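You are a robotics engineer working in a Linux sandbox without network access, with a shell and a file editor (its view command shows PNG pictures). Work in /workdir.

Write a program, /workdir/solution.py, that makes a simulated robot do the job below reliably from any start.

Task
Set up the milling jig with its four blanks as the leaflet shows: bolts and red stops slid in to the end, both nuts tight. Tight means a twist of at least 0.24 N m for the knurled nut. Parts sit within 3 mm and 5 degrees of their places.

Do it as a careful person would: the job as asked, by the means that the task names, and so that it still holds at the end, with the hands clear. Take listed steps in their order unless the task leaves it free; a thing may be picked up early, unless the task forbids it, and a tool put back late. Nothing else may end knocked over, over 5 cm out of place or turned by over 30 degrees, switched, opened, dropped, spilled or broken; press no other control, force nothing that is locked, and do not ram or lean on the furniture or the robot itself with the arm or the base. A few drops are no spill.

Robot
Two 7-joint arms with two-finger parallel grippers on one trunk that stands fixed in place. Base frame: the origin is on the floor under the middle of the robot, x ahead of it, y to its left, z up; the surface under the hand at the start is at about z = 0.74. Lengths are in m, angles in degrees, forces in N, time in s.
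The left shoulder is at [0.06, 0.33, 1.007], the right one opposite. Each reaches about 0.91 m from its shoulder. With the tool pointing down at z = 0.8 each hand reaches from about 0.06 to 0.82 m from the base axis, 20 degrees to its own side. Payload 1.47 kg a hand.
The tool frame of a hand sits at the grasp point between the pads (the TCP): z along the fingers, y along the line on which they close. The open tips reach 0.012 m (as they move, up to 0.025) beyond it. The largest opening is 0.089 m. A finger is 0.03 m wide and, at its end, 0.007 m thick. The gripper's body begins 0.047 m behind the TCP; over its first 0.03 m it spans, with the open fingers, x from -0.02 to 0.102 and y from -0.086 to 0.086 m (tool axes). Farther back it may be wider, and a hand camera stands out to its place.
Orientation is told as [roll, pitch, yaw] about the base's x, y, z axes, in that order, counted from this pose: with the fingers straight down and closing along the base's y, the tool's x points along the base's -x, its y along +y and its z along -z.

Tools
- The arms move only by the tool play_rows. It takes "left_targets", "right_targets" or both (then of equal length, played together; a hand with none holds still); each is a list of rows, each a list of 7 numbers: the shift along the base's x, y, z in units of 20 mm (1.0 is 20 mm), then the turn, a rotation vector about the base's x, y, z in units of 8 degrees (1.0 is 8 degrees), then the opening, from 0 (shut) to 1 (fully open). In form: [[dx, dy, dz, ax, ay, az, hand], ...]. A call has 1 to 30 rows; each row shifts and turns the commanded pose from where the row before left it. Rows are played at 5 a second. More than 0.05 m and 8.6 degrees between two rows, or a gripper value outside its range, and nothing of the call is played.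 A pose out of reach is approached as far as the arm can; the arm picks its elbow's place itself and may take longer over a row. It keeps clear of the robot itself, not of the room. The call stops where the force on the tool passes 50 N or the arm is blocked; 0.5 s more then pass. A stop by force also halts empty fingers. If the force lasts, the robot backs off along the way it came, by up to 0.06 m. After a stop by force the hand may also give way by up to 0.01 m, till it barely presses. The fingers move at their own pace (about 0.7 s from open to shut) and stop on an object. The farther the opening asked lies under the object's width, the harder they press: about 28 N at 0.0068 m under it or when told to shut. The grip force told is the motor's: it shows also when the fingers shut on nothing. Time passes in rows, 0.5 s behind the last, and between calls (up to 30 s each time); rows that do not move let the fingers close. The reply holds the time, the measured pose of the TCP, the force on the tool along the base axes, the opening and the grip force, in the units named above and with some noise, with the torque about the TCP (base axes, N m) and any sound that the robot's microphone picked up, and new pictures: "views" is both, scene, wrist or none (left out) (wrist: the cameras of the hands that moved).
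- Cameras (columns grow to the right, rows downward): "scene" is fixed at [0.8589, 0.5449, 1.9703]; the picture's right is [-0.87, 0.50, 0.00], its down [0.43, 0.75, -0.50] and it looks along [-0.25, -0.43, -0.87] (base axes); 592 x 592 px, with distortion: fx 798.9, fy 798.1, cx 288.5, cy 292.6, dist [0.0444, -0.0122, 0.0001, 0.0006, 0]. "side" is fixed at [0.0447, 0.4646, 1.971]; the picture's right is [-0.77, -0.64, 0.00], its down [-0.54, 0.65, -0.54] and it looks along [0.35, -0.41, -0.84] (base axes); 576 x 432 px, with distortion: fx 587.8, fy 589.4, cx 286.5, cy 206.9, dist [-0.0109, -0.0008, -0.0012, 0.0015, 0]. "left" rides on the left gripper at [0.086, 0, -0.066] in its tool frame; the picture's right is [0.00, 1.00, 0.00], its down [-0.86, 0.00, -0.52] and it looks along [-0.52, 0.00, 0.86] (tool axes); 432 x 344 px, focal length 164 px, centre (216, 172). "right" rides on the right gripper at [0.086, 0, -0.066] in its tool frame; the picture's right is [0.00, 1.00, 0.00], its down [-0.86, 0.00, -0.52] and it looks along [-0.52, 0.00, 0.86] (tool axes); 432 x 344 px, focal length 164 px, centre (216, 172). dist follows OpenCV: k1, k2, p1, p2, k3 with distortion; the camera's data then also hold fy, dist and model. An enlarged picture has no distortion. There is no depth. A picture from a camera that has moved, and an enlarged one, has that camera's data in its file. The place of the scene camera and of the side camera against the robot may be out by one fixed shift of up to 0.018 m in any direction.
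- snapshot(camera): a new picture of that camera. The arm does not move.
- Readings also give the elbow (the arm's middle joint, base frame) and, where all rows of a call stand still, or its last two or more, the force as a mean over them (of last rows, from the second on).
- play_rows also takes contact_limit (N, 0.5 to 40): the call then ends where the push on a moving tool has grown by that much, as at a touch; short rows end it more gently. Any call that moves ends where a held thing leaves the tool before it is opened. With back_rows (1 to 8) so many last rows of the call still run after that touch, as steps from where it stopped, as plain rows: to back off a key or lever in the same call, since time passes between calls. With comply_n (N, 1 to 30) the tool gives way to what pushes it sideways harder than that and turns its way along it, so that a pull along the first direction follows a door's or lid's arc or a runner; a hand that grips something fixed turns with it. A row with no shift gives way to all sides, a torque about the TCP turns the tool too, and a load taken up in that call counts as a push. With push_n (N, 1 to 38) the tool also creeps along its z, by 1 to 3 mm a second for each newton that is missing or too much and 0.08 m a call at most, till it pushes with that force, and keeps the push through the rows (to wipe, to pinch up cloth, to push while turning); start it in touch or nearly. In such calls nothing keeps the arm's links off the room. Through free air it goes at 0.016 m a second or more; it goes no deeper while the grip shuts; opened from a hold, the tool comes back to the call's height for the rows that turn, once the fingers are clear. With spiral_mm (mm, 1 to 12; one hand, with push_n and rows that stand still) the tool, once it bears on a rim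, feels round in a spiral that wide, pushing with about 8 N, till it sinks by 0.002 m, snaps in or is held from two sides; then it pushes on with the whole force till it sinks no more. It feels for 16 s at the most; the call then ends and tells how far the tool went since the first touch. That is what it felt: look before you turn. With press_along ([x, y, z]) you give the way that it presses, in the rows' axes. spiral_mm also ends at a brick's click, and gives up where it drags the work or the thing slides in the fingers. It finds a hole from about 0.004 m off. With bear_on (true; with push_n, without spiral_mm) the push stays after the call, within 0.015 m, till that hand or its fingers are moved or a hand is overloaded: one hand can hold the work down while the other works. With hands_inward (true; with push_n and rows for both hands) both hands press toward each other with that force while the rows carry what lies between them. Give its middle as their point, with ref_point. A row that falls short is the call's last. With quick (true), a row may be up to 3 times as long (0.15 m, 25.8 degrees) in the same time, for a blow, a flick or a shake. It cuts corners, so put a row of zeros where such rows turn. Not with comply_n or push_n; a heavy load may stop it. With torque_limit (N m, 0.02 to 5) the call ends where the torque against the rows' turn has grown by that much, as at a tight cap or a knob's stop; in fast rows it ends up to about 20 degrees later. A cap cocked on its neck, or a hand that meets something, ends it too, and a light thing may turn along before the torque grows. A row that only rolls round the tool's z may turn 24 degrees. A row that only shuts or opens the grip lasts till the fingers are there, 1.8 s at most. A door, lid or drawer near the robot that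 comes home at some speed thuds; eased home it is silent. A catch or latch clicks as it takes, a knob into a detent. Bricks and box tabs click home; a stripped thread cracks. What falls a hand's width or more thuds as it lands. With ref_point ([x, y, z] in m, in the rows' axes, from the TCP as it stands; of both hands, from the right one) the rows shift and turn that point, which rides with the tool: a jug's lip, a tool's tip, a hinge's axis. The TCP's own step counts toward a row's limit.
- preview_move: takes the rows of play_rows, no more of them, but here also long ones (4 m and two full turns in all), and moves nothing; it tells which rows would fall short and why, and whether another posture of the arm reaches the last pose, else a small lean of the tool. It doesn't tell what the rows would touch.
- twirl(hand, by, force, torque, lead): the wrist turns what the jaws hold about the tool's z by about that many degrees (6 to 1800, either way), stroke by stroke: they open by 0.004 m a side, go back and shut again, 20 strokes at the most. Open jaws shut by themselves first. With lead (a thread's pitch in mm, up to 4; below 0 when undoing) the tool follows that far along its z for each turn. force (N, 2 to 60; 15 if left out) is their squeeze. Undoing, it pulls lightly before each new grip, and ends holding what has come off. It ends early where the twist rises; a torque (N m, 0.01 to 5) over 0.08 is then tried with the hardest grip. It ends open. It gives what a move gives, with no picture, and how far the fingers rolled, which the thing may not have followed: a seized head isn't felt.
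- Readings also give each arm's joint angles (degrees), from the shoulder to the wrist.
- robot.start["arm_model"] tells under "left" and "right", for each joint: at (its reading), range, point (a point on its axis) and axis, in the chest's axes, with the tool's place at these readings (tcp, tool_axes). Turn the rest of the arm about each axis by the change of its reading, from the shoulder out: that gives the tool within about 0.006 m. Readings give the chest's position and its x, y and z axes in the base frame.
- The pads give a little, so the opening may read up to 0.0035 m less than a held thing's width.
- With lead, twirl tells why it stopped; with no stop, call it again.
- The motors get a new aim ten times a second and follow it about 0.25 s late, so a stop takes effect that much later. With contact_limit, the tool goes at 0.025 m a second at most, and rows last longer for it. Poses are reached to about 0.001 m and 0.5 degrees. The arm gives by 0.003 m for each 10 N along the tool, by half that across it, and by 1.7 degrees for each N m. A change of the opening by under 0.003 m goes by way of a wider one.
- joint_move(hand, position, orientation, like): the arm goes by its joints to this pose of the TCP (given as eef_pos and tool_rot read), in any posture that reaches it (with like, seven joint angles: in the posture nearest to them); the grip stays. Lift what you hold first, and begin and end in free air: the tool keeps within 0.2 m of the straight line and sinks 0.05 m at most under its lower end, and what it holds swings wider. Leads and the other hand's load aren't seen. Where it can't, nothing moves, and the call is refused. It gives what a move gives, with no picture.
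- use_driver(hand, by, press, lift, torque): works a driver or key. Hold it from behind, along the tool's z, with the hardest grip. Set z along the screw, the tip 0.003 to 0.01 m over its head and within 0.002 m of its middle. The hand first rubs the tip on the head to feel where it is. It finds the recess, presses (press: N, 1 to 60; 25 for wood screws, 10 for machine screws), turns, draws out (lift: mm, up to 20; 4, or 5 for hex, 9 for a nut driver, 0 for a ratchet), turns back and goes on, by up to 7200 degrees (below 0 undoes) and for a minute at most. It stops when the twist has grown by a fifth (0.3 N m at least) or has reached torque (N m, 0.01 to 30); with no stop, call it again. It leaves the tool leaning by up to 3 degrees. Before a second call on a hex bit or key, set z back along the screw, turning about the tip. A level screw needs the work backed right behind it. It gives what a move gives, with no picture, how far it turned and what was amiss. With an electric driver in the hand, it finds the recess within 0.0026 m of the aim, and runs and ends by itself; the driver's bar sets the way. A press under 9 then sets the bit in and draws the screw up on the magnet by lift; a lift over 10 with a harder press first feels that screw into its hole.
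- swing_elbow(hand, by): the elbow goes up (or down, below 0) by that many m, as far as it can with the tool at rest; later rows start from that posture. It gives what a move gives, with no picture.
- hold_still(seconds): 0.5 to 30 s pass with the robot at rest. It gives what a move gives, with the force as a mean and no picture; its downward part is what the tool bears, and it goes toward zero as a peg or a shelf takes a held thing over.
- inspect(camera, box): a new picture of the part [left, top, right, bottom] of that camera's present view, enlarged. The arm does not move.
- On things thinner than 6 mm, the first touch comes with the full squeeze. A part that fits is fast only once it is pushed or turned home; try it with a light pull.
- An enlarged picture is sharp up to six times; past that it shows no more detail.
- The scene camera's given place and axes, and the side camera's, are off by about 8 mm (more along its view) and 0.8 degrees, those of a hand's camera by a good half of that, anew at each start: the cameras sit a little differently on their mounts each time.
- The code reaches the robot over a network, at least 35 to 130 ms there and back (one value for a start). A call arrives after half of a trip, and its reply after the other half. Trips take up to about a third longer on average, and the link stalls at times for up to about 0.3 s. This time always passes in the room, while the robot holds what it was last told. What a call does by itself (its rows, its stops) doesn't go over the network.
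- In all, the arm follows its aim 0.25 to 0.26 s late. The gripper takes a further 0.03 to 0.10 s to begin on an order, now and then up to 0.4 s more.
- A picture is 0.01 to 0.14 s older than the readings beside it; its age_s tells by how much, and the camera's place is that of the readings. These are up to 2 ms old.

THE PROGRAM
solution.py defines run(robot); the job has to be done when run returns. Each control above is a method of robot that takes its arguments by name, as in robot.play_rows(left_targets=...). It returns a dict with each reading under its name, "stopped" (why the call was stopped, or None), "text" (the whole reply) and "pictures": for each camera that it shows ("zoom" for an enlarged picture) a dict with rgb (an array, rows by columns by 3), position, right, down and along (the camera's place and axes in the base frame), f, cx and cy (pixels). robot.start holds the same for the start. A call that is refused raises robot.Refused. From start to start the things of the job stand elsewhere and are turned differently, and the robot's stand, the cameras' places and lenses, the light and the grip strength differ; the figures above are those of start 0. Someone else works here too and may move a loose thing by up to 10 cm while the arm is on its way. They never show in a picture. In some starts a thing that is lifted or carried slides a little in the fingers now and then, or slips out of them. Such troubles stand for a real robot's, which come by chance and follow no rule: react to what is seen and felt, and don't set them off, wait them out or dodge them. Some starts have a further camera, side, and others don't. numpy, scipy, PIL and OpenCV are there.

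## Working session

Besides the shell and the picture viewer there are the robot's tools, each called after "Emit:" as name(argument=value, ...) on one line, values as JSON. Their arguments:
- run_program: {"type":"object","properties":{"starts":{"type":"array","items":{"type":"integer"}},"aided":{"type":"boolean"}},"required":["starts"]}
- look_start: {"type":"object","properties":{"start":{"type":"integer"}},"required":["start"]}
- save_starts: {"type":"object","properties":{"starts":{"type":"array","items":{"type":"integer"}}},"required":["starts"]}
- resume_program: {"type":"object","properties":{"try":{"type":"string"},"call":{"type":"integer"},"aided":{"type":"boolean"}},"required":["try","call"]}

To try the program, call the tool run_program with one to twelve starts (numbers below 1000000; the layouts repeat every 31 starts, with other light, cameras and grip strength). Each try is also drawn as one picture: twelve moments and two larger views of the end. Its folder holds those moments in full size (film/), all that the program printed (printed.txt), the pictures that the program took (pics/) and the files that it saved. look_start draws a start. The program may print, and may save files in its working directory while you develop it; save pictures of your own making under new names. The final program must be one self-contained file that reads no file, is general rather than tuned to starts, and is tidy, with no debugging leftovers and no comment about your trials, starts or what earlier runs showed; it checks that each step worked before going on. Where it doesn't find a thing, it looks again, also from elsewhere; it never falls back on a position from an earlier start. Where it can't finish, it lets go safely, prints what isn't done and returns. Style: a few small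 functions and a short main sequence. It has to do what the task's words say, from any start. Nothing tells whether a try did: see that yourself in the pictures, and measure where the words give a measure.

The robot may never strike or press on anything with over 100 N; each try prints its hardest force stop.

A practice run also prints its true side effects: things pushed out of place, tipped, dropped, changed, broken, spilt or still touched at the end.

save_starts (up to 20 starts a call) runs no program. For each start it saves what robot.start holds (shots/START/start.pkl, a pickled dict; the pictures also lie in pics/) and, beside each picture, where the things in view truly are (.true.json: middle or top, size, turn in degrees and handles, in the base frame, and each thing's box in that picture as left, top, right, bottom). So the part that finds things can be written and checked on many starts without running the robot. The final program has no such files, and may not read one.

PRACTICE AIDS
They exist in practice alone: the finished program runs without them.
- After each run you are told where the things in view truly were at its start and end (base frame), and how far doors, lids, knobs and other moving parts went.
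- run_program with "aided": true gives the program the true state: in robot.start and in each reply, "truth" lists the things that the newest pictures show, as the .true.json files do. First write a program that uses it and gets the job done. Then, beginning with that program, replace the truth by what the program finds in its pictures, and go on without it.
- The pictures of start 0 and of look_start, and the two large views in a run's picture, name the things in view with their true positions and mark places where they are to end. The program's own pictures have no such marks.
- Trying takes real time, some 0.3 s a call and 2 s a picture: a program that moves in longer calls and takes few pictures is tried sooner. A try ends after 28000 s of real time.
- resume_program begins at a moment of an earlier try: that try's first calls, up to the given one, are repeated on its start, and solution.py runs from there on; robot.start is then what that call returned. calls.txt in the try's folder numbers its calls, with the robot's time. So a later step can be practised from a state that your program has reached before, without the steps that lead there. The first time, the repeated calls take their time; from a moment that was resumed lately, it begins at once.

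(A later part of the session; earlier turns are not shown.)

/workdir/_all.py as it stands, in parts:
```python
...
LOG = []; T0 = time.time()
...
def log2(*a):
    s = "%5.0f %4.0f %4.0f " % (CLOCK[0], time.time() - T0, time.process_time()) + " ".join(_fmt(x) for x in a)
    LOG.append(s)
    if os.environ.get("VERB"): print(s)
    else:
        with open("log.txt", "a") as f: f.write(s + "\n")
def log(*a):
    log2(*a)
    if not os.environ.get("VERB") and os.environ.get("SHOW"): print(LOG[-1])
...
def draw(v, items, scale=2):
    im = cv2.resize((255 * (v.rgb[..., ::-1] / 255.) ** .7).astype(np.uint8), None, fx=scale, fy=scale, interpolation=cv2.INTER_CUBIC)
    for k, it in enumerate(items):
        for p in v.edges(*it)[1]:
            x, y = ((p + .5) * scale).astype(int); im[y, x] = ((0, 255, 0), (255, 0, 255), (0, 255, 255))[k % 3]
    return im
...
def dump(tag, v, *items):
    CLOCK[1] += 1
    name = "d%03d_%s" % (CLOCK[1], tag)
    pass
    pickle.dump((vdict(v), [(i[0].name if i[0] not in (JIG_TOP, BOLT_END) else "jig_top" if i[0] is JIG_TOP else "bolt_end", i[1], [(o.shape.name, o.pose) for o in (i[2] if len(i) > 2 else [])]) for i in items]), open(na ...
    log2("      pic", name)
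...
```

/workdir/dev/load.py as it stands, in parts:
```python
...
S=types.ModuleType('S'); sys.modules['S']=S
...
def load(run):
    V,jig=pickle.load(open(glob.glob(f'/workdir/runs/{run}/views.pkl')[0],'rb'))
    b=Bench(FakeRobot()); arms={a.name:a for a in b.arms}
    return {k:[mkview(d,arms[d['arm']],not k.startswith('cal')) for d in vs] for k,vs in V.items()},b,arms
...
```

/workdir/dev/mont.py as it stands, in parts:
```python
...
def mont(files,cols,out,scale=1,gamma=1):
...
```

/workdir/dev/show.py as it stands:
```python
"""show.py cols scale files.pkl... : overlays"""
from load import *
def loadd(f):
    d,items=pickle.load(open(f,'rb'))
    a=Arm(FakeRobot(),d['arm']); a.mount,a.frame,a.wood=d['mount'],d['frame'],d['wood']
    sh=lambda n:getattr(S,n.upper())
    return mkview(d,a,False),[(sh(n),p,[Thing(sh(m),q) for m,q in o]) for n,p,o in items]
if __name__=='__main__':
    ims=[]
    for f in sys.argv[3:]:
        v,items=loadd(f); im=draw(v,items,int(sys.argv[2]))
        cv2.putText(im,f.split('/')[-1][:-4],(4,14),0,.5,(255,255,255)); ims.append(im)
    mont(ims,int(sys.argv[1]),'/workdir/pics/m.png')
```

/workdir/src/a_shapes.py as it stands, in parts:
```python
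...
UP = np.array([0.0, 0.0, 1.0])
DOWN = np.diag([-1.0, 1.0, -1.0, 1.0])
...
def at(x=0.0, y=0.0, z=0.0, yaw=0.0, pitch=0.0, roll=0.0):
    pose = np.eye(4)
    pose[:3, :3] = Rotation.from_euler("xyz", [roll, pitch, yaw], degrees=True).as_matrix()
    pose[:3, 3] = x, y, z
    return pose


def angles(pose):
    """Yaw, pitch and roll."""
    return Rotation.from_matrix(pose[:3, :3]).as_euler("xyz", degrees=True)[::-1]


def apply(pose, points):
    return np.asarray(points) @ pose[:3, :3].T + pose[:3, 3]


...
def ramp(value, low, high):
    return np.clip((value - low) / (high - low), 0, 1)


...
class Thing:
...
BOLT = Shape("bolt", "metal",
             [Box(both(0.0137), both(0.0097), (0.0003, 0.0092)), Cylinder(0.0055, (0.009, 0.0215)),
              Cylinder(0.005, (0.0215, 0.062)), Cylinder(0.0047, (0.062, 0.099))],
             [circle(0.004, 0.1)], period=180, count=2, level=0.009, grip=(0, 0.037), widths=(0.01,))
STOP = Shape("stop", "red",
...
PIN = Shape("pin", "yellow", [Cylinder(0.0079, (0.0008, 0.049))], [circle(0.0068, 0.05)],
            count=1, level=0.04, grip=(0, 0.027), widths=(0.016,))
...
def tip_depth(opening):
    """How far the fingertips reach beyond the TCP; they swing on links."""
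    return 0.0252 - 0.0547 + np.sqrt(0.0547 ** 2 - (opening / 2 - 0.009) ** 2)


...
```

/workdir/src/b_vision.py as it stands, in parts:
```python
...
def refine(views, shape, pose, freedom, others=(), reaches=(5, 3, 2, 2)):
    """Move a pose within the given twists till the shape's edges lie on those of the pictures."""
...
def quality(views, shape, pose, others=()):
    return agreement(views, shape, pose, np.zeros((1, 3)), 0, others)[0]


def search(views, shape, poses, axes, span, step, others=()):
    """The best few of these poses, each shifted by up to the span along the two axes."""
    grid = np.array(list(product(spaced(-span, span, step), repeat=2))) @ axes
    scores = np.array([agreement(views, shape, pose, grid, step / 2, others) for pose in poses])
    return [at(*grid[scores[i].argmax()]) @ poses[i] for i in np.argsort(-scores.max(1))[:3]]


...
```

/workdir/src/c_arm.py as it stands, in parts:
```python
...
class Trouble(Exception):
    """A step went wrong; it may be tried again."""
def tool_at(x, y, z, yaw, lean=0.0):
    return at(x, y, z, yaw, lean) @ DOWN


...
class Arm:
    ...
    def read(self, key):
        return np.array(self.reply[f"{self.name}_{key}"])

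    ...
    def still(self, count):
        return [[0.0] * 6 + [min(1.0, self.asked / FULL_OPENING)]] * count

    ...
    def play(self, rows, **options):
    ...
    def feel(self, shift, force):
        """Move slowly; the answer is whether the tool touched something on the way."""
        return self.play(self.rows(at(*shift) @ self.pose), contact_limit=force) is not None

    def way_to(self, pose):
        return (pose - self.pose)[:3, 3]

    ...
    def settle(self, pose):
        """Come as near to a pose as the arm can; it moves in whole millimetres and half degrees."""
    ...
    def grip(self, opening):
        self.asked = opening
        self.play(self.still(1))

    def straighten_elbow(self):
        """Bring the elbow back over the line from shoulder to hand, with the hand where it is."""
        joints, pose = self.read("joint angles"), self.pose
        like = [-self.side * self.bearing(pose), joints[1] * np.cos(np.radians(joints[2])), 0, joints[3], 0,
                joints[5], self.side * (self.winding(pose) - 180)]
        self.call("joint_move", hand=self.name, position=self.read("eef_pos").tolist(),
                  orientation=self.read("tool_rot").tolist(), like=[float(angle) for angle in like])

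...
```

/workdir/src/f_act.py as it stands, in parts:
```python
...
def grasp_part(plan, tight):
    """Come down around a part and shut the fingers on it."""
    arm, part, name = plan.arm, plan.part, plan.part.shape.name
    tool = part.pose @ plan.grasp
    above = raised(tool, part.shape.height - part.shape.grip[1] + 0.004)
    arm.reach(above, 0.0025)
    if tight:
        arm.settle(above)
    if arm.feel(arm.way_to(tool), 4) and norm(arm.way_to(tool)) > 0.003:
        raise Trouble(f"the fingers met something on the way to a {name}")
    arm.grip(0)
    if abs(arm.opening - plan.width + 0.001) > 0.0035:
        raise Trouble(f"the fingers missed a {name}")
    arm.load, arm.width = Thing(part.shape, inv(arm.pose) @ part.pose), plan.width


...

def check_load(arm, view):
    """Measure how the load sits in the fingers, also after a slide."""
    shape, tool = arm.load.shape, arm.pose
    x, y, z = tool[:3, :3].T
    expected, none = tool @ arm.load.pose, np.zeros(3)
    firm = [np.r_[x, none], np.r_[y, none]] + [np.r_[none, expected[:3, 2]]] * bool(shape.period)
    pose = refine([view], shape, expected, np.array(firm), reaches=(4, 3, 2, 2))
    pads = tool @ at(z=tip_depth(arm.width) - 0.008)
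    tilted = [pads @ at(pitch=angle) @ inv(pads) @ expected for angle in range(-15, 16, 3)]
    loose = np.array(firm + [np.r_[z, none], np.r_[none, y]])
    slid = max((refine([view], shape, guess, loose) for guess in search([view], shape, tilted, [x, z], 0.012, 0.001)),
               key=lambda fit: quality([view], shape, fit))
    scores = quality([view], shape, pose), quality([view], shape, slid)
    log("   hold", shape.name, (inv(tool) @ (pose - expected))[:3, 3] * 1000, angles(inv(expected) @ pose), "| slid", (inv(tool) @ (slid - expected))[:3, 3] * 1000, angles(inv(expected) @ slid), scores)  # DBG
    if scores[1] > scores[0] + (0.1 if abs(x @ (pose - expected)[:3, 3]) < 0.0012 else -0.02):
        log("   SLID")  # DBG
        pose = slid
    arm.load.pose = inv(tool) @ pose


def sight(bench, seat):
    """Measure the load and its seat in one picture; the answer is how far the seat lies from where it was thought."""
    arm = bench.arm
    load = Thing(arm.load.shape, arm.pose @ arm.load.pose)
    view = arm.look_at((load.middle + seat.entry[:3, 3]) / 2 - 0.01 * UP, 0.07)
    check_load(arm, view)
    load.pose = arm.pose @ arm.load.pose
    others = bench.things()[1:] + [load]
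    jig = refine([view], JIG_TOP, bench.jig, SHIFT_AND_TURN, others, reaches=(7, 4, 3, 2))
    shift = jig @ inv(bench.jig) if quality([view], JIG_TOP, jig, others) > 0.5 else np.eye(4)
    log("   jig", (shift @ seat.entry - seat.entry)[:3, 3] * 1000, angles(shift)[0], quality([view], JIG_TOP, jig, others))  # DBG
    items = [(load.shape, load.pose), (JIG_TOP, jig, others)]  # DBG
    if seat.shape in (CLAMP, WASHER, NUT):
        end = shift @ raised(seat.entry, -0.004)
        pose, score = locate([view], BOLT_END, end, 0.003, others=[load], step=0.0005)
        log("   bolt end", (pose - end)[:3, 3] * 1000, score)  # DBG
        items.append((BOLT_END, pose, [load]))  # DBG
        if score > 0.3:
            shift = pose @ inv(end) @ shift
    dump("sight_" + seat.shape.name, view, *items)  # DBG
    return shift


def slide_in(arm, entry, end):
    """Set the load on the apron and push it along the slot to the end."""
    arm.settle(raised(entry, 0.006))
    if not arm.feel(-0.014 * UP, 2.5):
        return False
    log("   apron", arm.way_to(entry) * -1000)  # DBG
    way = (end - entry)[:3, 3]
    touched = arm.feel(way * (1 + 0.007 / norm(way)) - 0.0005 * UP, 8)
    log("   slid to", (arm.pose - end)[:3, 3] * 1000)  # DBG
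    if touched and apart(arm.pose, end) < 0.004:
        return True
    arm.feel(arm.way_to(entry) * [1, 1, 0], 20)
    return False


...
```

Emit:
run_program(starts=[1])

```text
start 1: the program ran to its end; ended at 617 s after 311 calls; force stops 0; side effects: none; picture: runs/012_start1/film.png
truly, at the start (base frame, m): bronze liner middle [0.293, 0.4, 0.757], turned 17.0 degrees; flanged blank middle [0.662, 0.146, 0.771], turned -23.0 degrees; bronze liner middle [0.432, 0.446, 0.757], turned -71.0 degrees; flanged blank middle [0.72, 0.577, 0.771], turned 94.0 degrees; bronze liner middle [0.412, 0.091, 0.757], turned 123.0 degrees; flanged blank middle [0.765, 0.481, 0.771], turned -164.0 degrees; bronze liner middle [0.463, 0.337, 0.757], turned 46.0 degrees; flanged blank middle [0.675, 0.292, 0.771], turned -59.0 degrees; slot bolt middle [0.685, -0.188, 0.79], turned -66.0 degrees; slot stop middle [0.663, -0.034, 0.76], turned 164.0 degrees; bridge clamp middle [0.421, -0.099, 0.747], turned -180.0 degrees; thick washer middle [0.654, -0.279, 0.744], turned -142.0 degrees; slot bolt middle [0.621, -0.182, 0.79], turned -99.0 degrees; slot stop middle [0.788, -0.228, 0.76], turned 63.0 degrees; bridge clamp middle [0.6, -0.257, 0.747], turned 85.0 degrees; thick washer middle [0.545, -0.306, 0.744], turned 159.0 degrees
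truly, at the end (base frame, m): bronze liner middle [0.293, 0.4, 0.757], turned 17.0 degrees; flanged blank middle [0.662, 0.146, 0.771], turned -23.0 degrees; bronze liner middle [0.432, 0.446, 0.757], turned -71.0 degrees; flanged blank middle [0.72, 0.577, 0.771], turned 94.0 degrees; bronze liner middle [0.412, 0.091, 0.757], turned 123.0 degrees; flanged blank middle [0.765, 0.481, 0.771], turned -164.0 degrees; bronze liner middle [0.463, 0.337, 0.757], turned 46.0 degrees; flanged blank middle [0.675, 0.292, 0.771], turned -59.0 degrees; slot bolt middle [0.59, 0.14, 0.81], turned -90.0 degrees; slot stop middle [0.663, -0.034, 0.76], turned 164.0 degrees; bridge clamp middle [0.421, -0.099, 0.747], turned -180.0 degrees; thick washer middle [0.654, -0.279, 0.744], turned -142.0 degrees; slot bolt middle [0.455, 0.208, 0.758], turned -145.0 degrees; slot stop middle [0.788, -0.228, 0.76], turned 63.0 degrees; bridge clamp middle [0.6, -0.257, 0.747], turned 85.0 degrees; thick washer middle [0.545, -0.306, 0.744], turned 159.0 degrees
Trouble: a bolt doesn't go into its place
Trouble: a bolt doesn't go into its place
Trouble: a bolt is no longer where it was
Trouble: no bolt is to be seen
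Trouble: no bolt is to be seen
Trouble: no bolt is to be seen
Not done, as no bolt is to be seen. Still to be mounted: bolt, stop, stop, pin, liner, liner, liner, liner, blank, blank, blank, blank, clamp, clamp, washer, washer, nut, nut.
```

```bash
cd /workdir; python dev/brief.py 012; grep -v seen runs/012_start1/log.txt | cut -c1-200 | awk '/PLAN/{p++} p==2' | head -60; ls runs/012_start1/d*.pkl | wc -l;  python dev/show.py 4 1 runs/012_start1/d0{04,05,06,07,08,09,10,11,12,13,14,15}*.pkl
```

```text
== 012_start1
  34    !! calibrated left [-1.2359  6.4614 -2.8272] [ 0.2028  0.501  -0.3001] [588.5704  50.5579 741.3716] [-0.1262 -0.0093  0.0696] [0.9192 0.9141 0.906]
  68    !! calibrated right [-3.3016  1.3401 -0.8398] [-0.1463 -0.0153 -0.2652] [590.8307  49.2314 741.8116] [-0.0785 -0.1149 -0.0224] [0.9321 0.9088 0.9034]
  73    !! leaflet [0.7715 0.0521] [-3.4764 30.      0.    ] 0.6104
  73    !! missing []
  73 bolt   r r7.0 L0 w10 s0 |m -0.3,-0.2 1d q0.77 |h 0.0,-0.2 q0.04/0.18 SLID(-7.3,-0.3,1.0 -1,-3,2) j0.4 q0.82 apr 1.6,-0.8,-0.8 sli -70.4,2.8,0.7 |h -0.7,-0.4 q0.11/0.20 j0.4 q0.81 apr 0.2,-0.4,0.6 sli -68.1,0.3,0.5 |h 0.2,0.0 q-0.02/0.07 j0.6 q0.81 apr -0.1,-0.0,0.5 sli -57.0,3.7,-2.1
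 137    !! TROUBLE a bolt doesn't go into its place
       |h 1.2,-0.1 q-0.02/0.03 SLID(-5.1,0.0,9.2 -2,-4,2) set 0.6,0.5,-7.1
 147 bolt   r r7.0 L0 w10 s0 |m -0.3,-0.2 2d q0.75 |h 0.3,0.4 q0.33/0.70 SLID(0.2,2.2,1.3 0,-1,-0) j0.2 q0.80 apr 1.1,0.9,-1.4 sli -58.2,0.7,-1.0 |h -0.4,0.1 q0.67/0.67 j0.7 q0.80 apr 0.5,0.1,-1.5 sli -54.4,0.1,-1.7 |h -0.0,-0.2 q0.68/0.69 j0.2 q0.81 apr 0.4,-0.6,-1.3 sli -52.0,-0.2,-1.4
 194    !! TROUBLE a bolt doesn't go into its place
       |h 0.5,0.1 q0.57/0.62 set -0.3,1.0,-2.0
 205 bolt   r r7.0 L0 w10 s0 |m -6.9,4.6 -3d q0.08
 213    !! TROUBLE a bolt is no longer where it was
      
 336    !! missing [[bolt 1]]
      
 336 bolt   l r7.0 L0 w10 s0 |m 1.2,0.8 -0d q0.76 |h -0.5,-0.9 q0.65/0.65 j0.2 q0.81 apr 0.0,0.5,-0.3 sli 0.6,0.3,-0.1 |m 0.6,-0.2 6d q0.60
 369    !! TROUBLE no bolt is to be seen
      
 503    !! missing [[bolt 1]]
      
 503    !! TROUBLE no bolt is to be seen
      
 611    !! missing [[bolt 1]]
      
 611    !! TROUBLE no bolt is to be seen
      
end   617  864  193 
  147  200   36 PLAN bolt   right room  7.0 from [ 0.685 -0.194] yaw -168 lean  0 w 10 shift 0 psi 179 -> [0.59  0.135] yaw  170 psi 129 
  152  204   36       . play_rows {'right_targets': 14} [ 684.9 -193.9  914.8] [-168.    -0.2   -0.2] F [-0.7  0.7 -0.5] M [ 0.01 -0.03 -0.01] o 0.0202 j [ 20  38 -11  73   7  70  -3] 
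  152  206   36    gone []
  154  207   36       . play_rows {'right_targets': 2} [ 684.  -193.   884.5] [-168.1    0.    -0.1] F [ 0.5 -0.1  0.9] M [ 0.01 -0.01  0.01] o 0.0202 j [ 20  38 -11  76   7  66  -3] 
  154  209   37    measure bolt [-0.3483 -0.2235  0.    ] 1.944 0.7509
  154  209   37       pic d005_measure_bolt
  155  210   37       . play_rows {'right_targets': 2} [ 684.6 -194.6  866.6] [-166.2    0.1   -0.1] F [0.4 0.1 0.7] M [ 0.02 -0.01 -0.01] o 0.0202 j [ 20  39 -10  78   7  63  -5] 
  158  213   37       . play_rows {'right_targets': 2, 'contact_limit': 4} [ 685.5 -195.7  804. ] [-166.2    0.2   -0.1] F [0.2 0.1 0.5] M [ 0.02 -0.02  0.02] o 0.0202 j [19 44 -9 81  8 56 -6] 
  159  214   37       . play_rows {'right_targets': 1} [ 685.4 -195.4  802.5] [-166.2    0.2   -0.2] F [ 0.3 -0.8 -0.7] M [ 0.01 -0.01  0.01] o 0.0097 j [19 44 -9 81  8 55 -6] 
  163  219   37       . play_rows {'right_targets': 17} [510.7 135.7 947.5] [169.9   0.1   0.2] F [ 0.1 -0.2 -0.9] M [ 0.   -0.02 -0.02] o 0.0097 j [51 39 -7 64  5 77 54] 
  165  222   37       . play_rows {'right_targets': 5} [511.  130.7 851.5] [169.9   0.1  -0.2] F [ 0.   0.4 -1. ] M [ 0.    0.02 -0.01] o 0.0097 j [50 42 -7 77  5 62 53] 
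  165  224   37    hold bolt [0.2567 0.3802 0.    ] [0.3104 0.     0.    ] | slid [0.2497 2.2389 1.2723] [ 0.3923 -1.3365 -0.3079] [0.3263 0.7021]
  165  224   37    SLID
  165  224   37    jig [ 0.037  -0.1675 -0.162 ] 0.05998 0.795
  165  224   37       pic d006_sight_bolt
  167  226   37       . play_rows {'right_targets': 2} [514.1 135.5 829.5] [169.4  -1.   -0.1] F [-0.1 -0.3 -0.5] M [ 0.02  0.   -0.02] o 0.0097 j [50 45 -6 74  6 62 53] 
  167  227   37       . play_rows {'right_targets': 1} [513.2 135.7 829.4] [169.4  -1.   -0.1] F [ 0.2  0.  -0.7] M [-0.01 -0.02  0.02] o 0.0097 j [50 45 -6 75  6 61 53] 
  167  227   37    settled [-0.0149 -0.4112  0.1656]
  169  229   37       . play_rows {'right_targets': 1, 'contact_limit': 2.5} [514.4 136.2 822.2] [169.4  -0.9  -0.1] F [ 0.2 -0.1  0. ] M [-0.02 -0.02  0.  ] o 0.0097 j [50 46 -6 75  6 61 53] stopped 
  169  229   37    apron [ 1.13    0.9069 -1.3636]
  170  232   37       . play_rows {'right_targets': 4, 'contact_limit': 8} [534.1 135.9 822.5] [169.4  -0.9  -0.1] F [-0.5  0.5  0.6] M [-0.01  0.01  0.  ] o 0.0097 j [48 49 -6 69  6 63 52] stopped in
  170  232   37    slid to [-58.1709   0.7441  -1.024 ]
  172  234   37       . play_rows {'right_targets': 1, 'contact_limit': 20} [513.3 134.  822.7] [169.4  -0.9  -0.1] F [ 0.6 -0.4 -1.1] M [0.01 0.02 0.02] o 0.0097 j [50 45 -6 76  6 60 53] 
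  174  237   37       . play_rows {'right_targets': 7} [512.8 137.4 948. ] [169.4  -1.3  -0.4] F [ 0.9  0.1 -0.7] M [-0.03 -0.02 -0.02] o 0.0097 j [49 40 -6 62  5 78 54] 
  175  239   37       . play_rows {'right_targets': 5} [514.5 135.2 853. ] [169.4  -1.   -0.1] F [ 0.9  0.5 -1.4] M [ 0.01 -0.02  0.01] o 0.0097 j [49 43 -5 73  5 64 54] 
  175  241   38    hold bolt [-0.3673  0.0895  0.    ] [-0.0162  0.     -0.    ] | slid [ 0.0322  0.0637 -0.3645] [-0.0844 -0.1617 -0.0116] [0.6665 0.6684]
  175  241   38    jig [ 0.396  -0.5236  0.1341] 0.01405 0.8027
  175  241   38       pic d007_sight_bolt
  177  243   38       . play_rows {'right_targets': 2} [513.2 134.5 831. ] [169.4  -1.6  -0.3] F [ 0.9 -0.3 -0.9] M [ 0.   -0.02  0.02] o 0.0097 j [49 45 -5 75  6 62 53] 
  178  244   38       . play_rows {'right_targets': 1} [513.9 134.9 830.9] [169.4  -0.9  -0.2] F [-0.6  0.4 -0.8] M [0.   0.02 0.  ] o 0.0097 j [49 44 -5 75  5 61 54] 
  178  244   38    settled [ 0.0259  0.0529 -1.0472]
  179  246   38       . play_rows {'right_targets': 1, 'contact_limit': 2.5} [514.5 135.1 822.4] [169.4  -0.8  -0.2] F [-0.6  0.7  0.4] M [ 0.   -0.02  0.01] o 0.0097 j [49 45 -5 75  5 60 54] stopped 
  179  246   38    apron [ 0.4914  0.1431 -1.4519]
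  181  249   38       . play_rows {'right_targets': 4, 'contact_limit': 8} [538.6 134.9 822.1] [169.5  -0.9   0. ] F [-0.3  0.   0.3] M [ 0.   -0.03  0.01] o 0.0097 j [47 50 -5 67  5 64 52] stopped in
  181  249   38    slid to [-54.4081   0.1374  -1.7035]
  182  251   38       . play_rows {'right_targets': 1, 'contact_limit': 20} [512.5 134.7 822.3] [169.6  -0.9   0. ] F [ 0.6 -0.1  0. ] M [ 0.01 -0.06  0.02] o 0.0097 j [49 45 -5 75  5 60 54] 
  184  253   38       . play_rows {'right_targets': 7} [513.8 136.9 948. ] [169.   -1.1  -0.6] F [-0.1 -0.2 -0.8] M [-0.02 -0.04  0.03] o 0.0097 j [48 40 -5 63  4 77 55] 
  186  256   38       . play_rows {'right_targets': 5} [512.9 135.  853.9] [169.5  -1.2  -0.4] F [ 0.1 -0.4 -1.1] M [0.   0.03 0.  ] o 0.0097 j [48 43 -4 74  5 64 54] 
  186  258   38    hold bolt [-0.0251 -0.1848  0.    ] [-0.1248  0.     -0.    ] | slid [ 0.2518 -0.2139 -0.1546] [-0.1698 -0.2295  0.0015] [0.6811 0.6932]
  186  258   38    jig [ 0.0469 -0.2062 -0.0749] 0.04928 0.8098
  186  258   38       pic d008_sight_bolt
  188  260   38       . play_rows {'right_targets': 2} [511.9 135.3 828.2] [169.5  -1.3   0.3] F [-0.2  0.3 -1.1] M [ 0.    0.01 -0.02] o 0.0097 j [48 45 -4 74  4 62 54] 
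  188  261   38       . play_rows {'right_targets': 1} [514.4 134.9 829.7] [169.5  -1.2  -0.4] F [-0.2 -0.4 -0.5] M [ 0.02  0.01 -0.03] o 0.0097 j [48 45 -4 75  5 61 53] 
  189  262   38       . play_rows {'right_targets': 1} [513.5 135.3 830. ] [169.5  -1.2  -0.4] F [ 0.7 -0.7 -0.5] M [-0.01 -0.01  0.01] o 0.0097 j [48 44 -4 75  5 61 54] 
  189  262   38    settled [ 0.0642 -0.2096 -0.3564]
  190  263   38       . play_rows {'right_targets': 1, 'contact_limit': 2.5} [514.  134.5 822.3] [169.5  -1.1  -0.4] F [-0.1 -0.9 -0.9] M [-0.03 -0.02 -0.01] o 0.0099 j [48 45 -4 76  5 60 54] stopped 
  190  263   38    apron [ 0.3502 -0.594  -1.3425]
  192  266   38       . play_rows {'right_targets': 4, 'contact_limit': 8} [540.6 134.8 822.3] [169.5  -1.1  -0.4] F [-0.9 -0.4  0.5] M [-0.03 -0.05 -0.02] o 0.0099 j [46 50 -4 67  5 64 52] stopped in
  192  266   38    slid to [-52.0491  -0.1517  -1.3893]
  194  269   38       . play_rows {'right_targets': 1, 'contact_limit': 20} [513.  135.5 822.3] [169.5  -1.1  -0.4] F [ 0.5 -0.2  0.1] M [-0.03 -0.03  0.  ] o 0.0099 j [48 45 -4 75  4 60 54] 
  194  269   38 TROUBLE a bolt doesn't go into its place
  197  274   39       . play_rows {'right_targets': 12} [382.6 260.  947.6] [170.   -1.3  -0.3] F [-0.5 -0.3 -2.6] M [ 0.    0.03 -0.01] o 0.0099 j [61 47 -1 50  2 82 70] 
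  199  277   39       . play_rows {'right_targets': 5} [382.2 261.3 838.9] [169.4  -1.3  -0.3] F [ 0.1  0.  -1.1] M [-0.02  0.01  0.04] o 0.0099 j [62 50 -1 64  2 66 71] 
  199  278   39    hold bolt [ 0.5289  0.0718 -0.    ] [0.3813 0.     0.    ] | slid [-1.4657  0.0507  4.3357] [ 0.9317 -3.2615 -0.5805] [0.5745 0.6222]
  200  281   39       . play_rows {'right_targets': 2} [382.6 259.4 811.8] [168.9  -1.   -0.1] F [ 0.1 -0.1 -0.5] M [0.01 0.   0.03] o 0.0099 j [62 51 -1 66  2 63 71] 
  202  282   39       . play_rows {'right_targets': 1, 'contact_limit': 4} [381.6 261.6 801.7] [168.9  -1.   -0.1] F [0.4 0.2 0.7] M [-0.02 -0.03  0.  ] o 0.0099 j [62 52 -1 66  2 62 71] stopped in ro
  202  282   39    set down [-0.3184  1.0414 -2.0438]
  202  283   39       . play_rows {'right_targets': 1} [381.5 260.2 801.8] [168.9  -1.   -0.1] F [0.2 0.7 0.4] M [-0.01  0.01  0.01] o 0.0198 j [62 52 -1 66  2 62 71] 
  204  285   39       . play_rows {'right_targets': 5} [381.6 262.3 912.8] [168.9  -1.   -0.1] F [0.  0.7 0.6] M [0.03 0.01 0.03] o 0.0198 j [62 48 -1 56  2 77 72] 
  205  286   39       . play_rows {'right_targets': 2} [380.4 260.8 944.9] [168.9  -1.   -0.1] F [-0.2  0.2 -0.9] M [-0.03  0.01  0.  ] o 0.0198 j [62 47 -1 51  2 82 72] 
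12Traceback (most recent call last):
  File "/workdir/dev/show.py", line 11, in <module>
    v,items=loadd(f); im=draw(v,items,int(sys.argv[2]))
            ~~~~~^^^
  File "/workdir/dev/show.py", line 4, in loadd
    d,items=pickle.load(open(f,'rb'))
                        ~~~~^^^^^^^^
FileNotFoundError: [Errno 2] No such file or directory: 'runs/012_start1/d013*.pkl'
```

View /workdir/pics/m.png

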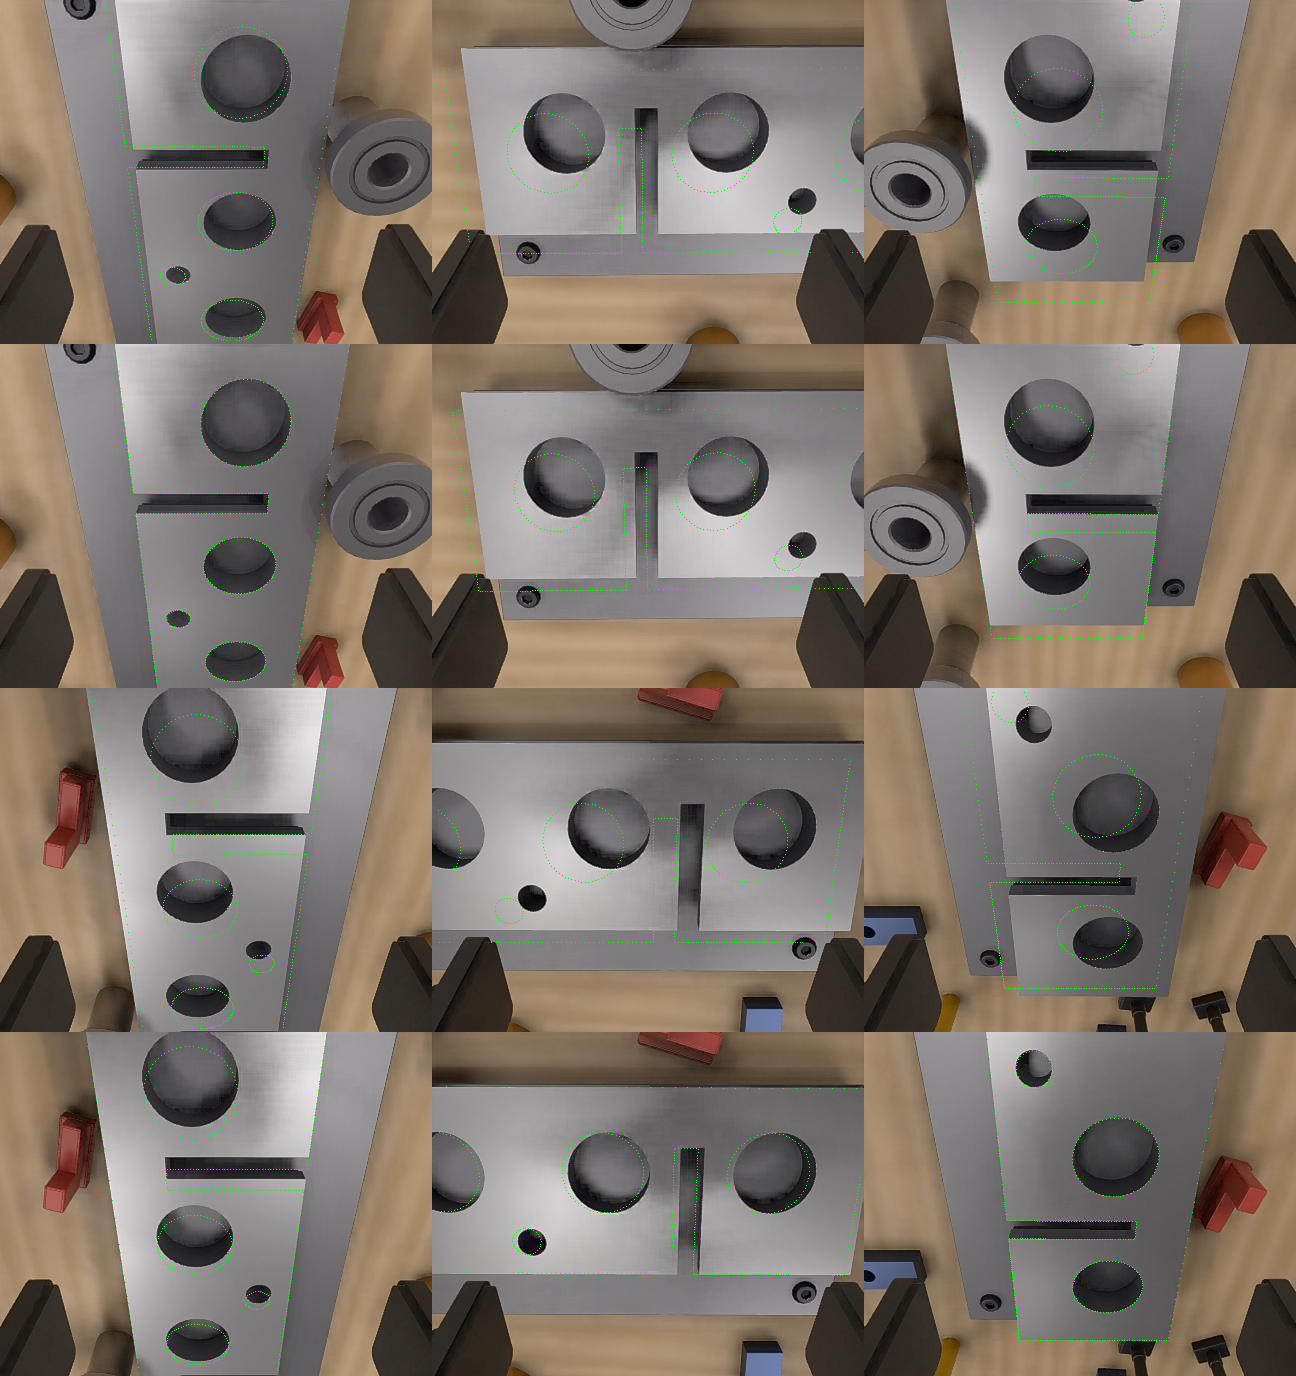

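```bash
cd /workdir; ls runs/012_start1/d*.pkl; python dev/show.py 4 1 runs/012_start1/d*.pkl;  grep -v seen runs/012_start1/log.txt | cut -c1-180 | awk '/PLAN/{p++} p==1' | head -24
```

```text
runs/012_start1/d001_measure_bolt.pkl
runs/012_start1/d002_sight_bolt.pkl
runs/012_start1/d003_sight_bolt.pkl
runs/012_start1/d004_sight_bolt.pkl
runs/012_start1/d005_measure_bolt.pkl
runs/012_start1/d006_sight_bolt.pkl
runs/012_start1/d007_sight_bolt.pkl
runs/012_start1/d008_sight_bolt.pkl
runs/012_start1/d009_measure_bolt.pkl
runs/012_start1/d010_measure_bolt.pkl
runs/012_start1/d011_sight_bolt.pkl
runs/012_start1/d012_measure_bolt.pkl
   73  108   31 PLAN bolt   right room  7.0 from [ 0.621 -0.187] yaw -160 lean  0 w 10 shift 0 psi 186 -> [0.59  0.135] yaw -150 psi 169 
   92  120   31       . play_rows {'right_targets': 3} [577.7  -7.9 985.7] [-90.  -0.   0.] F [ 0.  -0.9  0.7] M [0.   0.01 0.  ] o 0.0888 j [ 75  53 -78  72  51  92 -84] 
   94  122   31       . joint_move {'hand': 'right'} [577.9  -7.8 986. ] [-89.7  -0.    0. ] F [-0.3  0.3 -0.1] M [0.   0.02 0.  ] o 0.0888 j [ 32  29   0  75   0  77 -58] 
   97  125   31       . play_rows {'right_targets': 11} [ 621.1 -187.5  911.9] [-160.     0.2   -0. ] F [ 0.4 -0.5 -0.9] M [ 0.04 -0.02  0.01] o 0.0195 j [ 26  24 -14  94   7  62 -
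   97  126   32    gone []
   99  128   32       . play_rows {'right_targets': 2} [ 620.7 -186.6  883.6] [-160.    -0.3   -0. ] F [0.6 0.6 0.1] M [ 0.03  0.   -0.02] o 0.0195 j [ 26  26 -13  96   7  59 -10] 
   99  129   32    measure bolt [-0.3312 -0.1802  0.    ] 0.9873 0.7682
   99  129   32       pic d001_measure_bolt
  100  130   32       . play_rows {'right_targets': 2} [ 621.6 -185.8  868.5] [-158.6    0.3   -0. ] F [-0.8 -0.4 -0.4] M [0.   0.01 0.  ] o 0.0195 j [ 26  27 -13  97   7  56 -11] 
  103  134   32       . play_rows {'right_targets': 2, 'contact_limit': 4} [ 622.1 -189.   800.8] [-158.6    0.3   -0. ] F [-0.4  0.4 -0.8] M [0.01 0.02 0.02] o 0.0195 j [ 24  33 -
  104  136   32       . play_rows {'right_targets': 1} [ 622.  -188.9  800.9] [-158.6    0.3   -0. ] F [ 0.1  0.9 -0.2] M [0.03 0.02 0.  ] o 0.01 j [ 24  33 -11 100   9  47 -13] 
  108  140   32       . play_rows {'right_targets': 15} [512.8 133.2 945.5] [-150.     0.4    0.1] F [ 0.   0.3 -0.8] M [-0.02  0.03 -0.02] o 0.01 j [48 39 -4 66  2 76 15] 
  109  141   32       . play_rows {'right_targets': 5} [510.7 133.8 852.5] [-150.     0.1    0.1] F [ 0.9  0.2 -0.7] M [-0.02  0.02  0.02] o 0.01 j [48 42 -3 75  2 63 15] 
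  109  143   32    hold bolt [ 0.0354 -0.2457 -0.    ] [-0.29  0.    0.  ] | slid [-7.3004 -0.2684  1.0231] [-0.8052 -2.7774  1.6191] [0.04106 0.1756]
  109  143   32    SLID
  109  143   32    jig [-0.028   0.0108 -0.3714] -0.02375 0.8196
  109  143   32       pic d002_sight_bolt
  111  144   32       . play_rows {'right_targets': 2} [514.5 136.3 826.3] [-149.     3.    -0.2] F [-2.4  0.  -0.6] M [-0.06  0.19  0.  ] o 0.01 j [48 42 -3 80  2 55 14] 
  112  145   32       . play_rows {'right_targets': 1} [514.5 136.1 827.6] [-148.8    3.6    0.2] F [-2.7  0.7 -1.9] M [0.06 0.21 0.05] o 0.01 j [48 42 -3 81  1 54 14] 
  112  146   32       . play_rows {'right_targets': 1} [515.  135.  827.8] [-149.5    3.3   -0.3] F [-3.2  1.2  0.1] M [0.05 0.23 0.02] o 0.01 j [48 42 -3 81  2 54 14] 
  113  147   32       . play_rows {'right_targets': 1} [515.7 135.  828.4] [-149.4    3.2   -0.4] F [-4.7  1.4  0.5] M [0.09 0.23 0.06] o 0.01 j [48 42 -3 80  2 54 14] 
  113  147   32    settled [ 0.076   0.1074 -0.4392]
  114  149   32       . play_rows {'right_targets': 1, 'contact_limit': 2.5} [517.5 134.3 821.2] [-149.7    3.6   -0.1] F [-2.5  0.4 -0.1] M [0.05 0.08 0.02] o 0.0096 j [48 42 -3 8
  114  149   32    apron [ 1.6374 -0.8126 -0.7571]
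```

View /workdir/pics/m.png

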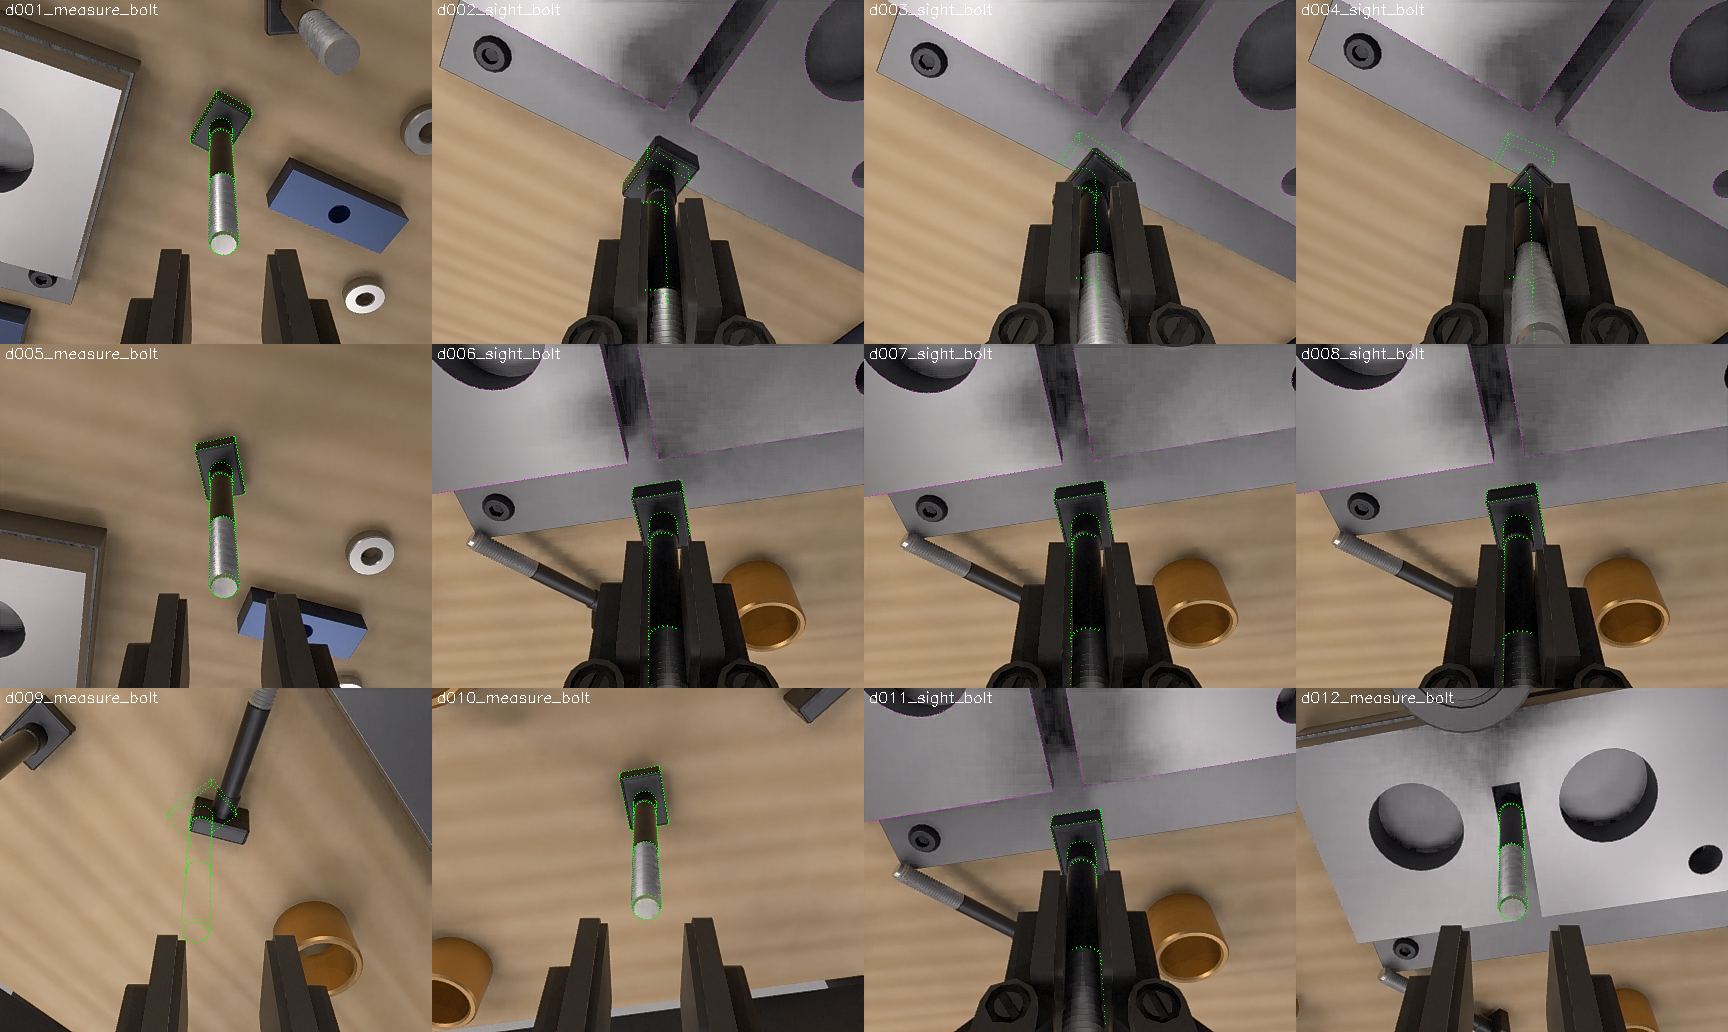

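```bash
cd /workdir; python - <<'E'
s=open('src/f_act.py').read()
a=s.index("def check_load(");b=s.index("def sight(")
s=s[:a]+'''def check_load(arm, view):
    """Measure how the load sits in the fingers: as it was taken, slid along them, or also tilted."""
    shape, tool = arm.load.shape, arm.pose
    x, y, z = tool[:3, :3].T
    expected, pads, none = tool @ arm.load.pose, tool @ at(z=tip_depth(arm.width) - 0.008), np.zeros(3)
    spun = [expected @ at(yaw=turn) for turn in (range(-84, 90, 12) if shape is BOLT else [0])]
    tilted = [pads @ at(pitch=angle) @ inv(pads) @ pose for pose in spun for angle in range(-24, 25, 4)]
    twists = [np.r_[x, none], np.r_[y, none]] + [np.r_[none, expected[:3, 2]]] * bool(shape.period)
    down = expected[:3, 2]
    fits = []
    for doubt, guesses, axes, span, more in ((0, spun, [x, y], 0.002, []),
                                             (0.05, spun, [x, down], 0.014, [np.r_[down, none]]),
                                             (0.12, tilted, [x, z], 0.014, [np.r_[z, none], np.r_[none, y]])):
        for guess in search([view], shape, guesses, axes, span, 0.001):
            pose = refine([view], shape, guess, np.array(twists + more))
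            sideways = abs(x @ (pose @ inv(expected) @ pads - pads)[:3, 3])
            fits.append((quality([view], shape, pose) - doubt - 0.1 * ramp(sideways, 0.001, 0.003), pose))
            log2("      fit", doubt, (inv(tool) @ (pose - expected))[:3, 3] * 1000, angles(inv(expected) @ pose), fits[-1][0])  # DBG
    score, pose = max(fits, key=lambda fit: fit[0])
    log("   hold", shape.name, (inv(tool) @ (pose - expected))[:3, 3] * 1000, angles(inv(expected) @ pose), [max(f[0] for f in part) for part in np.array_split(np.array(fits, object), [min(3, len(spun)), 2 * min(3, len(spun))])])  # DBG
    dump("hold_" + shape.name, view, (shape, pose), (shape, expected))  # DBG
    if score < 0.2:
        raise Trouble(f"a {shape.name} isn't seen in the fingers")
    arm.load.pose = inv(tool) @ pose


'''+s[b:]
s=s.replace('''    arm.load, arm.width = Thing(part.shape, inv(arm.pose) @ part.pose), plan.width
''','''    held = inv(arm.pose) @ part.pose
    middle = apply(held, [part.shape.grip[0], 0, part.shape.grip[1]])
    arm.load, arm.width = Thing(part.shape, at(y=-middle[1]) @ held), plan.width
''')
s=s.replace('''    arm.grip(0)
    if abs(arm.opening''','''    if part.shape in (BOLT, PIN) and abs(arm.way_to(tool) @ tool[:3, 1]) > 0.0008:
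        arm.settle(tool)
    arm.grip(0)
    if abs(arm.opening''')
s=s.replace('''    way = (end - entry)[:3, 3]
    touched = arm.feel(way * (1 + 0.007 / norm(way)) - 0.0005 * UP, 8)
''','''    arm.regrip()
    way = (end - entry)[:3, 3]
    touched = arm.feel(way * (1 + 0.007 / norm(way)), 7)
''')
open('src/f_act.py','w').write(s)
s=open('src/c_arm.py').read()
s=s.replace('''    def straighten_elbow''','''    def regrip(self):
        """Let the load stand by itself for a moment."""
        self.asked = self.width + 0.005
        loose, self.asked = self.still(3), 0
        self.play(loose + self.still(1))

    def straighten_elbow''')
open('src/c_arm.py','w').write(s)
s=open('src/a_shapes.py').read()
s=s.replace("grip=(0, 0.037)","grip=(0, 0.034)")
open('src/a_shapes.py','w').write(s)
E
cat > dev/t13.py <<'E'
"""replay check_load on dumps"""
from show import *
class A(Arm):
    pose=None
ims=[]
for f in sys.argv[1:]:
    v,items=loadd(f); a=v.arm; a.__class__=A
    a.pose=a.frame@v.told@v.tool_in_camera
    shape=items[0][0]; a.width=2*v.fingers[0].low[1]
    p=items[1][1] if 'hold' in f else items[0][1]
    held=inv(a.pose)@p
    if 'hold' not in f:
        yaw=angles(inv(DOWN)@held)[0]
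        held=inv(at(shape.grip[0],0,shape.grip[1]+.003*(shape is BOLT),-yaw)@tool_at(0,0,0,0,0)@at(z=-tip_depth(a.width)))
    a.load=Thing(shape,held); t=time.time()
    S.dump=lambda *a:None
    try: check_load(a,v)
    except Trouble as e: print(e)
    print(f[-24:],[l for l in LOG if 'hold' in l][-1][16:],'%.1fs'%(time.time()-t),'y',apply(a.load.pose,[shape.grip[0],0,shape.grip[1]])[1].round(4))
    ims.append(draw(v,[(shape,a.pose@a.load.pose)],1))
mont(ims,4,'/workdir/pics/m.png')
E
cd dev; python t13.py ../runs/012_start1/*sight*.pkl ../runs/009_start0/*sight*.pkl ../runs/010_start0/*sight*.pkl 2>&1 | cut -c1-200; rm -f log.txt
```

```text
art1/d002_sight_bolt.pkl    hold bolt [-1.6973  1.6708 -0.    ] [-0.0513  0.      0.    ] [0.6049 0.4986 0.4019] 3.0s y 0.0017
art1/d003_sight_bolt.pkl    hold bolt [-14.9602   1.9601  -3.2207] [-10.516  -12.5536  12.9468] [0.2337 0.06399 0.2897] 2.6s y 0.0014
a bolt isn't seen in the fingers
art1/d004_sight_bolt.pkl    hold bolt [-29.1868   2.2552   5.938 ] [-23.8686 -14.8439  17.7342] [0.08954 0.08804 0.1566] 2.8s y 0.0
art1/d006_sight_bolt.pkl    hold bolt [ 0.1888  1.1494 -0.    ] [-0.0771  0.      0.    ] [0.7112 0.5845 0.5696] 2.8s y 0.0011
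art1/d007_sight_bolt.pkl    hold bolt [-0.2038  1.2032 -0.    ] [-0.3051  0.      0.    ] [0.6733 0.5122 0.5398] 2.7s y 0.0012
art1/d008_sight_bolt.pkl    hold bolt [-0.1886  1.0199 -0.    ] [-0.1698  0.     -0.    ] [0.6786 0.6339 0.5341] 2.7s y 0.001
art1/d011_sight_bolt.pkl    hold bolt [-0.1365 -0.9433  0.    ] [-2.1297  0.      0.    ] [0.6591 0.589 0.4689] 2.7s y -0.0009
art0/d002_sight_stop.pkl    hold stop [-0.0081 -0.3675 -0.    ] [0.047 0.    0.   ] [0.5133 0.4865 0.4185] 0.3s y -0.0004
art0/d005_sight_stop.pkl    hold stop [-1.7041 -0.5749  2.6144] [ 0.0743  0.     -0.    ] [0.509 0.529 0.4685] 0.3s y -0.0006
tart0/d008_sight_pin.pkl    hold pin [0.0329 1.0677 0.    ] [-0.  0. -0.] [0.6521 0.6326 0.5258] 0.3s y 0.0011
rt0/d003_sight_liner.pkl    hold liner [-0.15    1.1402  0.    ] [-0.  0.  0.] [0.8232 0.4766 0.4189] 0.8s y 0.0011
rt0/d006_sight_liner.pkl    hold liner [0.2854 0.727  0.    ] [0. 0. 0.] [0.7744 0.4559 0.4214] 0.7s y 0.0007
rt0/d009_sight_liner.pkl    hold liner [0.1366 0.2924 0.    ] [-0.  0. -0.] [0.7416 0.7139 0.6421] 0.9s y 0.0003
rt0/d012_sight_liner.pkl    hold liner [-0.9567  1.0064  1.4447] [0. 0. 0.] [0.6482 0.7193 0.6487] 0.7s y 0.001
rt0/d015_sight_blank.pkl    hold blank [-0.5143  1.4148  0.    ] [-0.  0. -0.] [0.7871 0.7366 0.6694] 0.6s y 0.0014
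rt0/d018_sight_blank.pkl    hold blank [-0.745   0.9684  0.    ] [0. 0. 0.] [0.7018 0.6441 0.5736] 1.3s y 0.001
rt0/d021_sight_blank.pkl    hold blank [ 0.4533  0.4471 -0.    ] [0. 0. 0.] [0.6771 0.6451 0.5733] 1.1s y 0.0004
rt0/d024_sight_blank.pkl    hold blank [1.0249 0.2477 0.    ] [ 0.  0. -0.] [0.6528 0.6358 0.5632] 0.9s y 0.0002
rt0/d027_sight_clamp.pkl    hold clamp [-0.9539  0.8196  3.2321] [-0.0249  0.      0.    ] [0.4225 0.7259 0.6471] 0.5s y 0.0008
rt0/d030_sight_clamp.pkl    hold clamp [-1.537  -0.7726 -0.    ] [0.0302 0.     0.    ] [0.7144 0.6619 0.6186] 0.4s y -0.0008
t0/d033_sight_washer.pkl    hold washer [-1.3842  1.0145 -0.    ] [ 0.  0. -0.] [0.6749 0.6352 0.5296] 0.4s y 0.001
t0/d036_sight_washer.pkl    hold washer [-0.7995  0.9883 -0.    ] [-0.  0. -0.] [0.6192 0.5623 0.4683] 0.5s y 0.001
tart0/d039_sight_nut.pkl    hold nut [-0.4013  1.2883 -0.    ] [-0.  0. -0.] [0.5777 0.5497 0.4879] 0.6s y 0.0013
```

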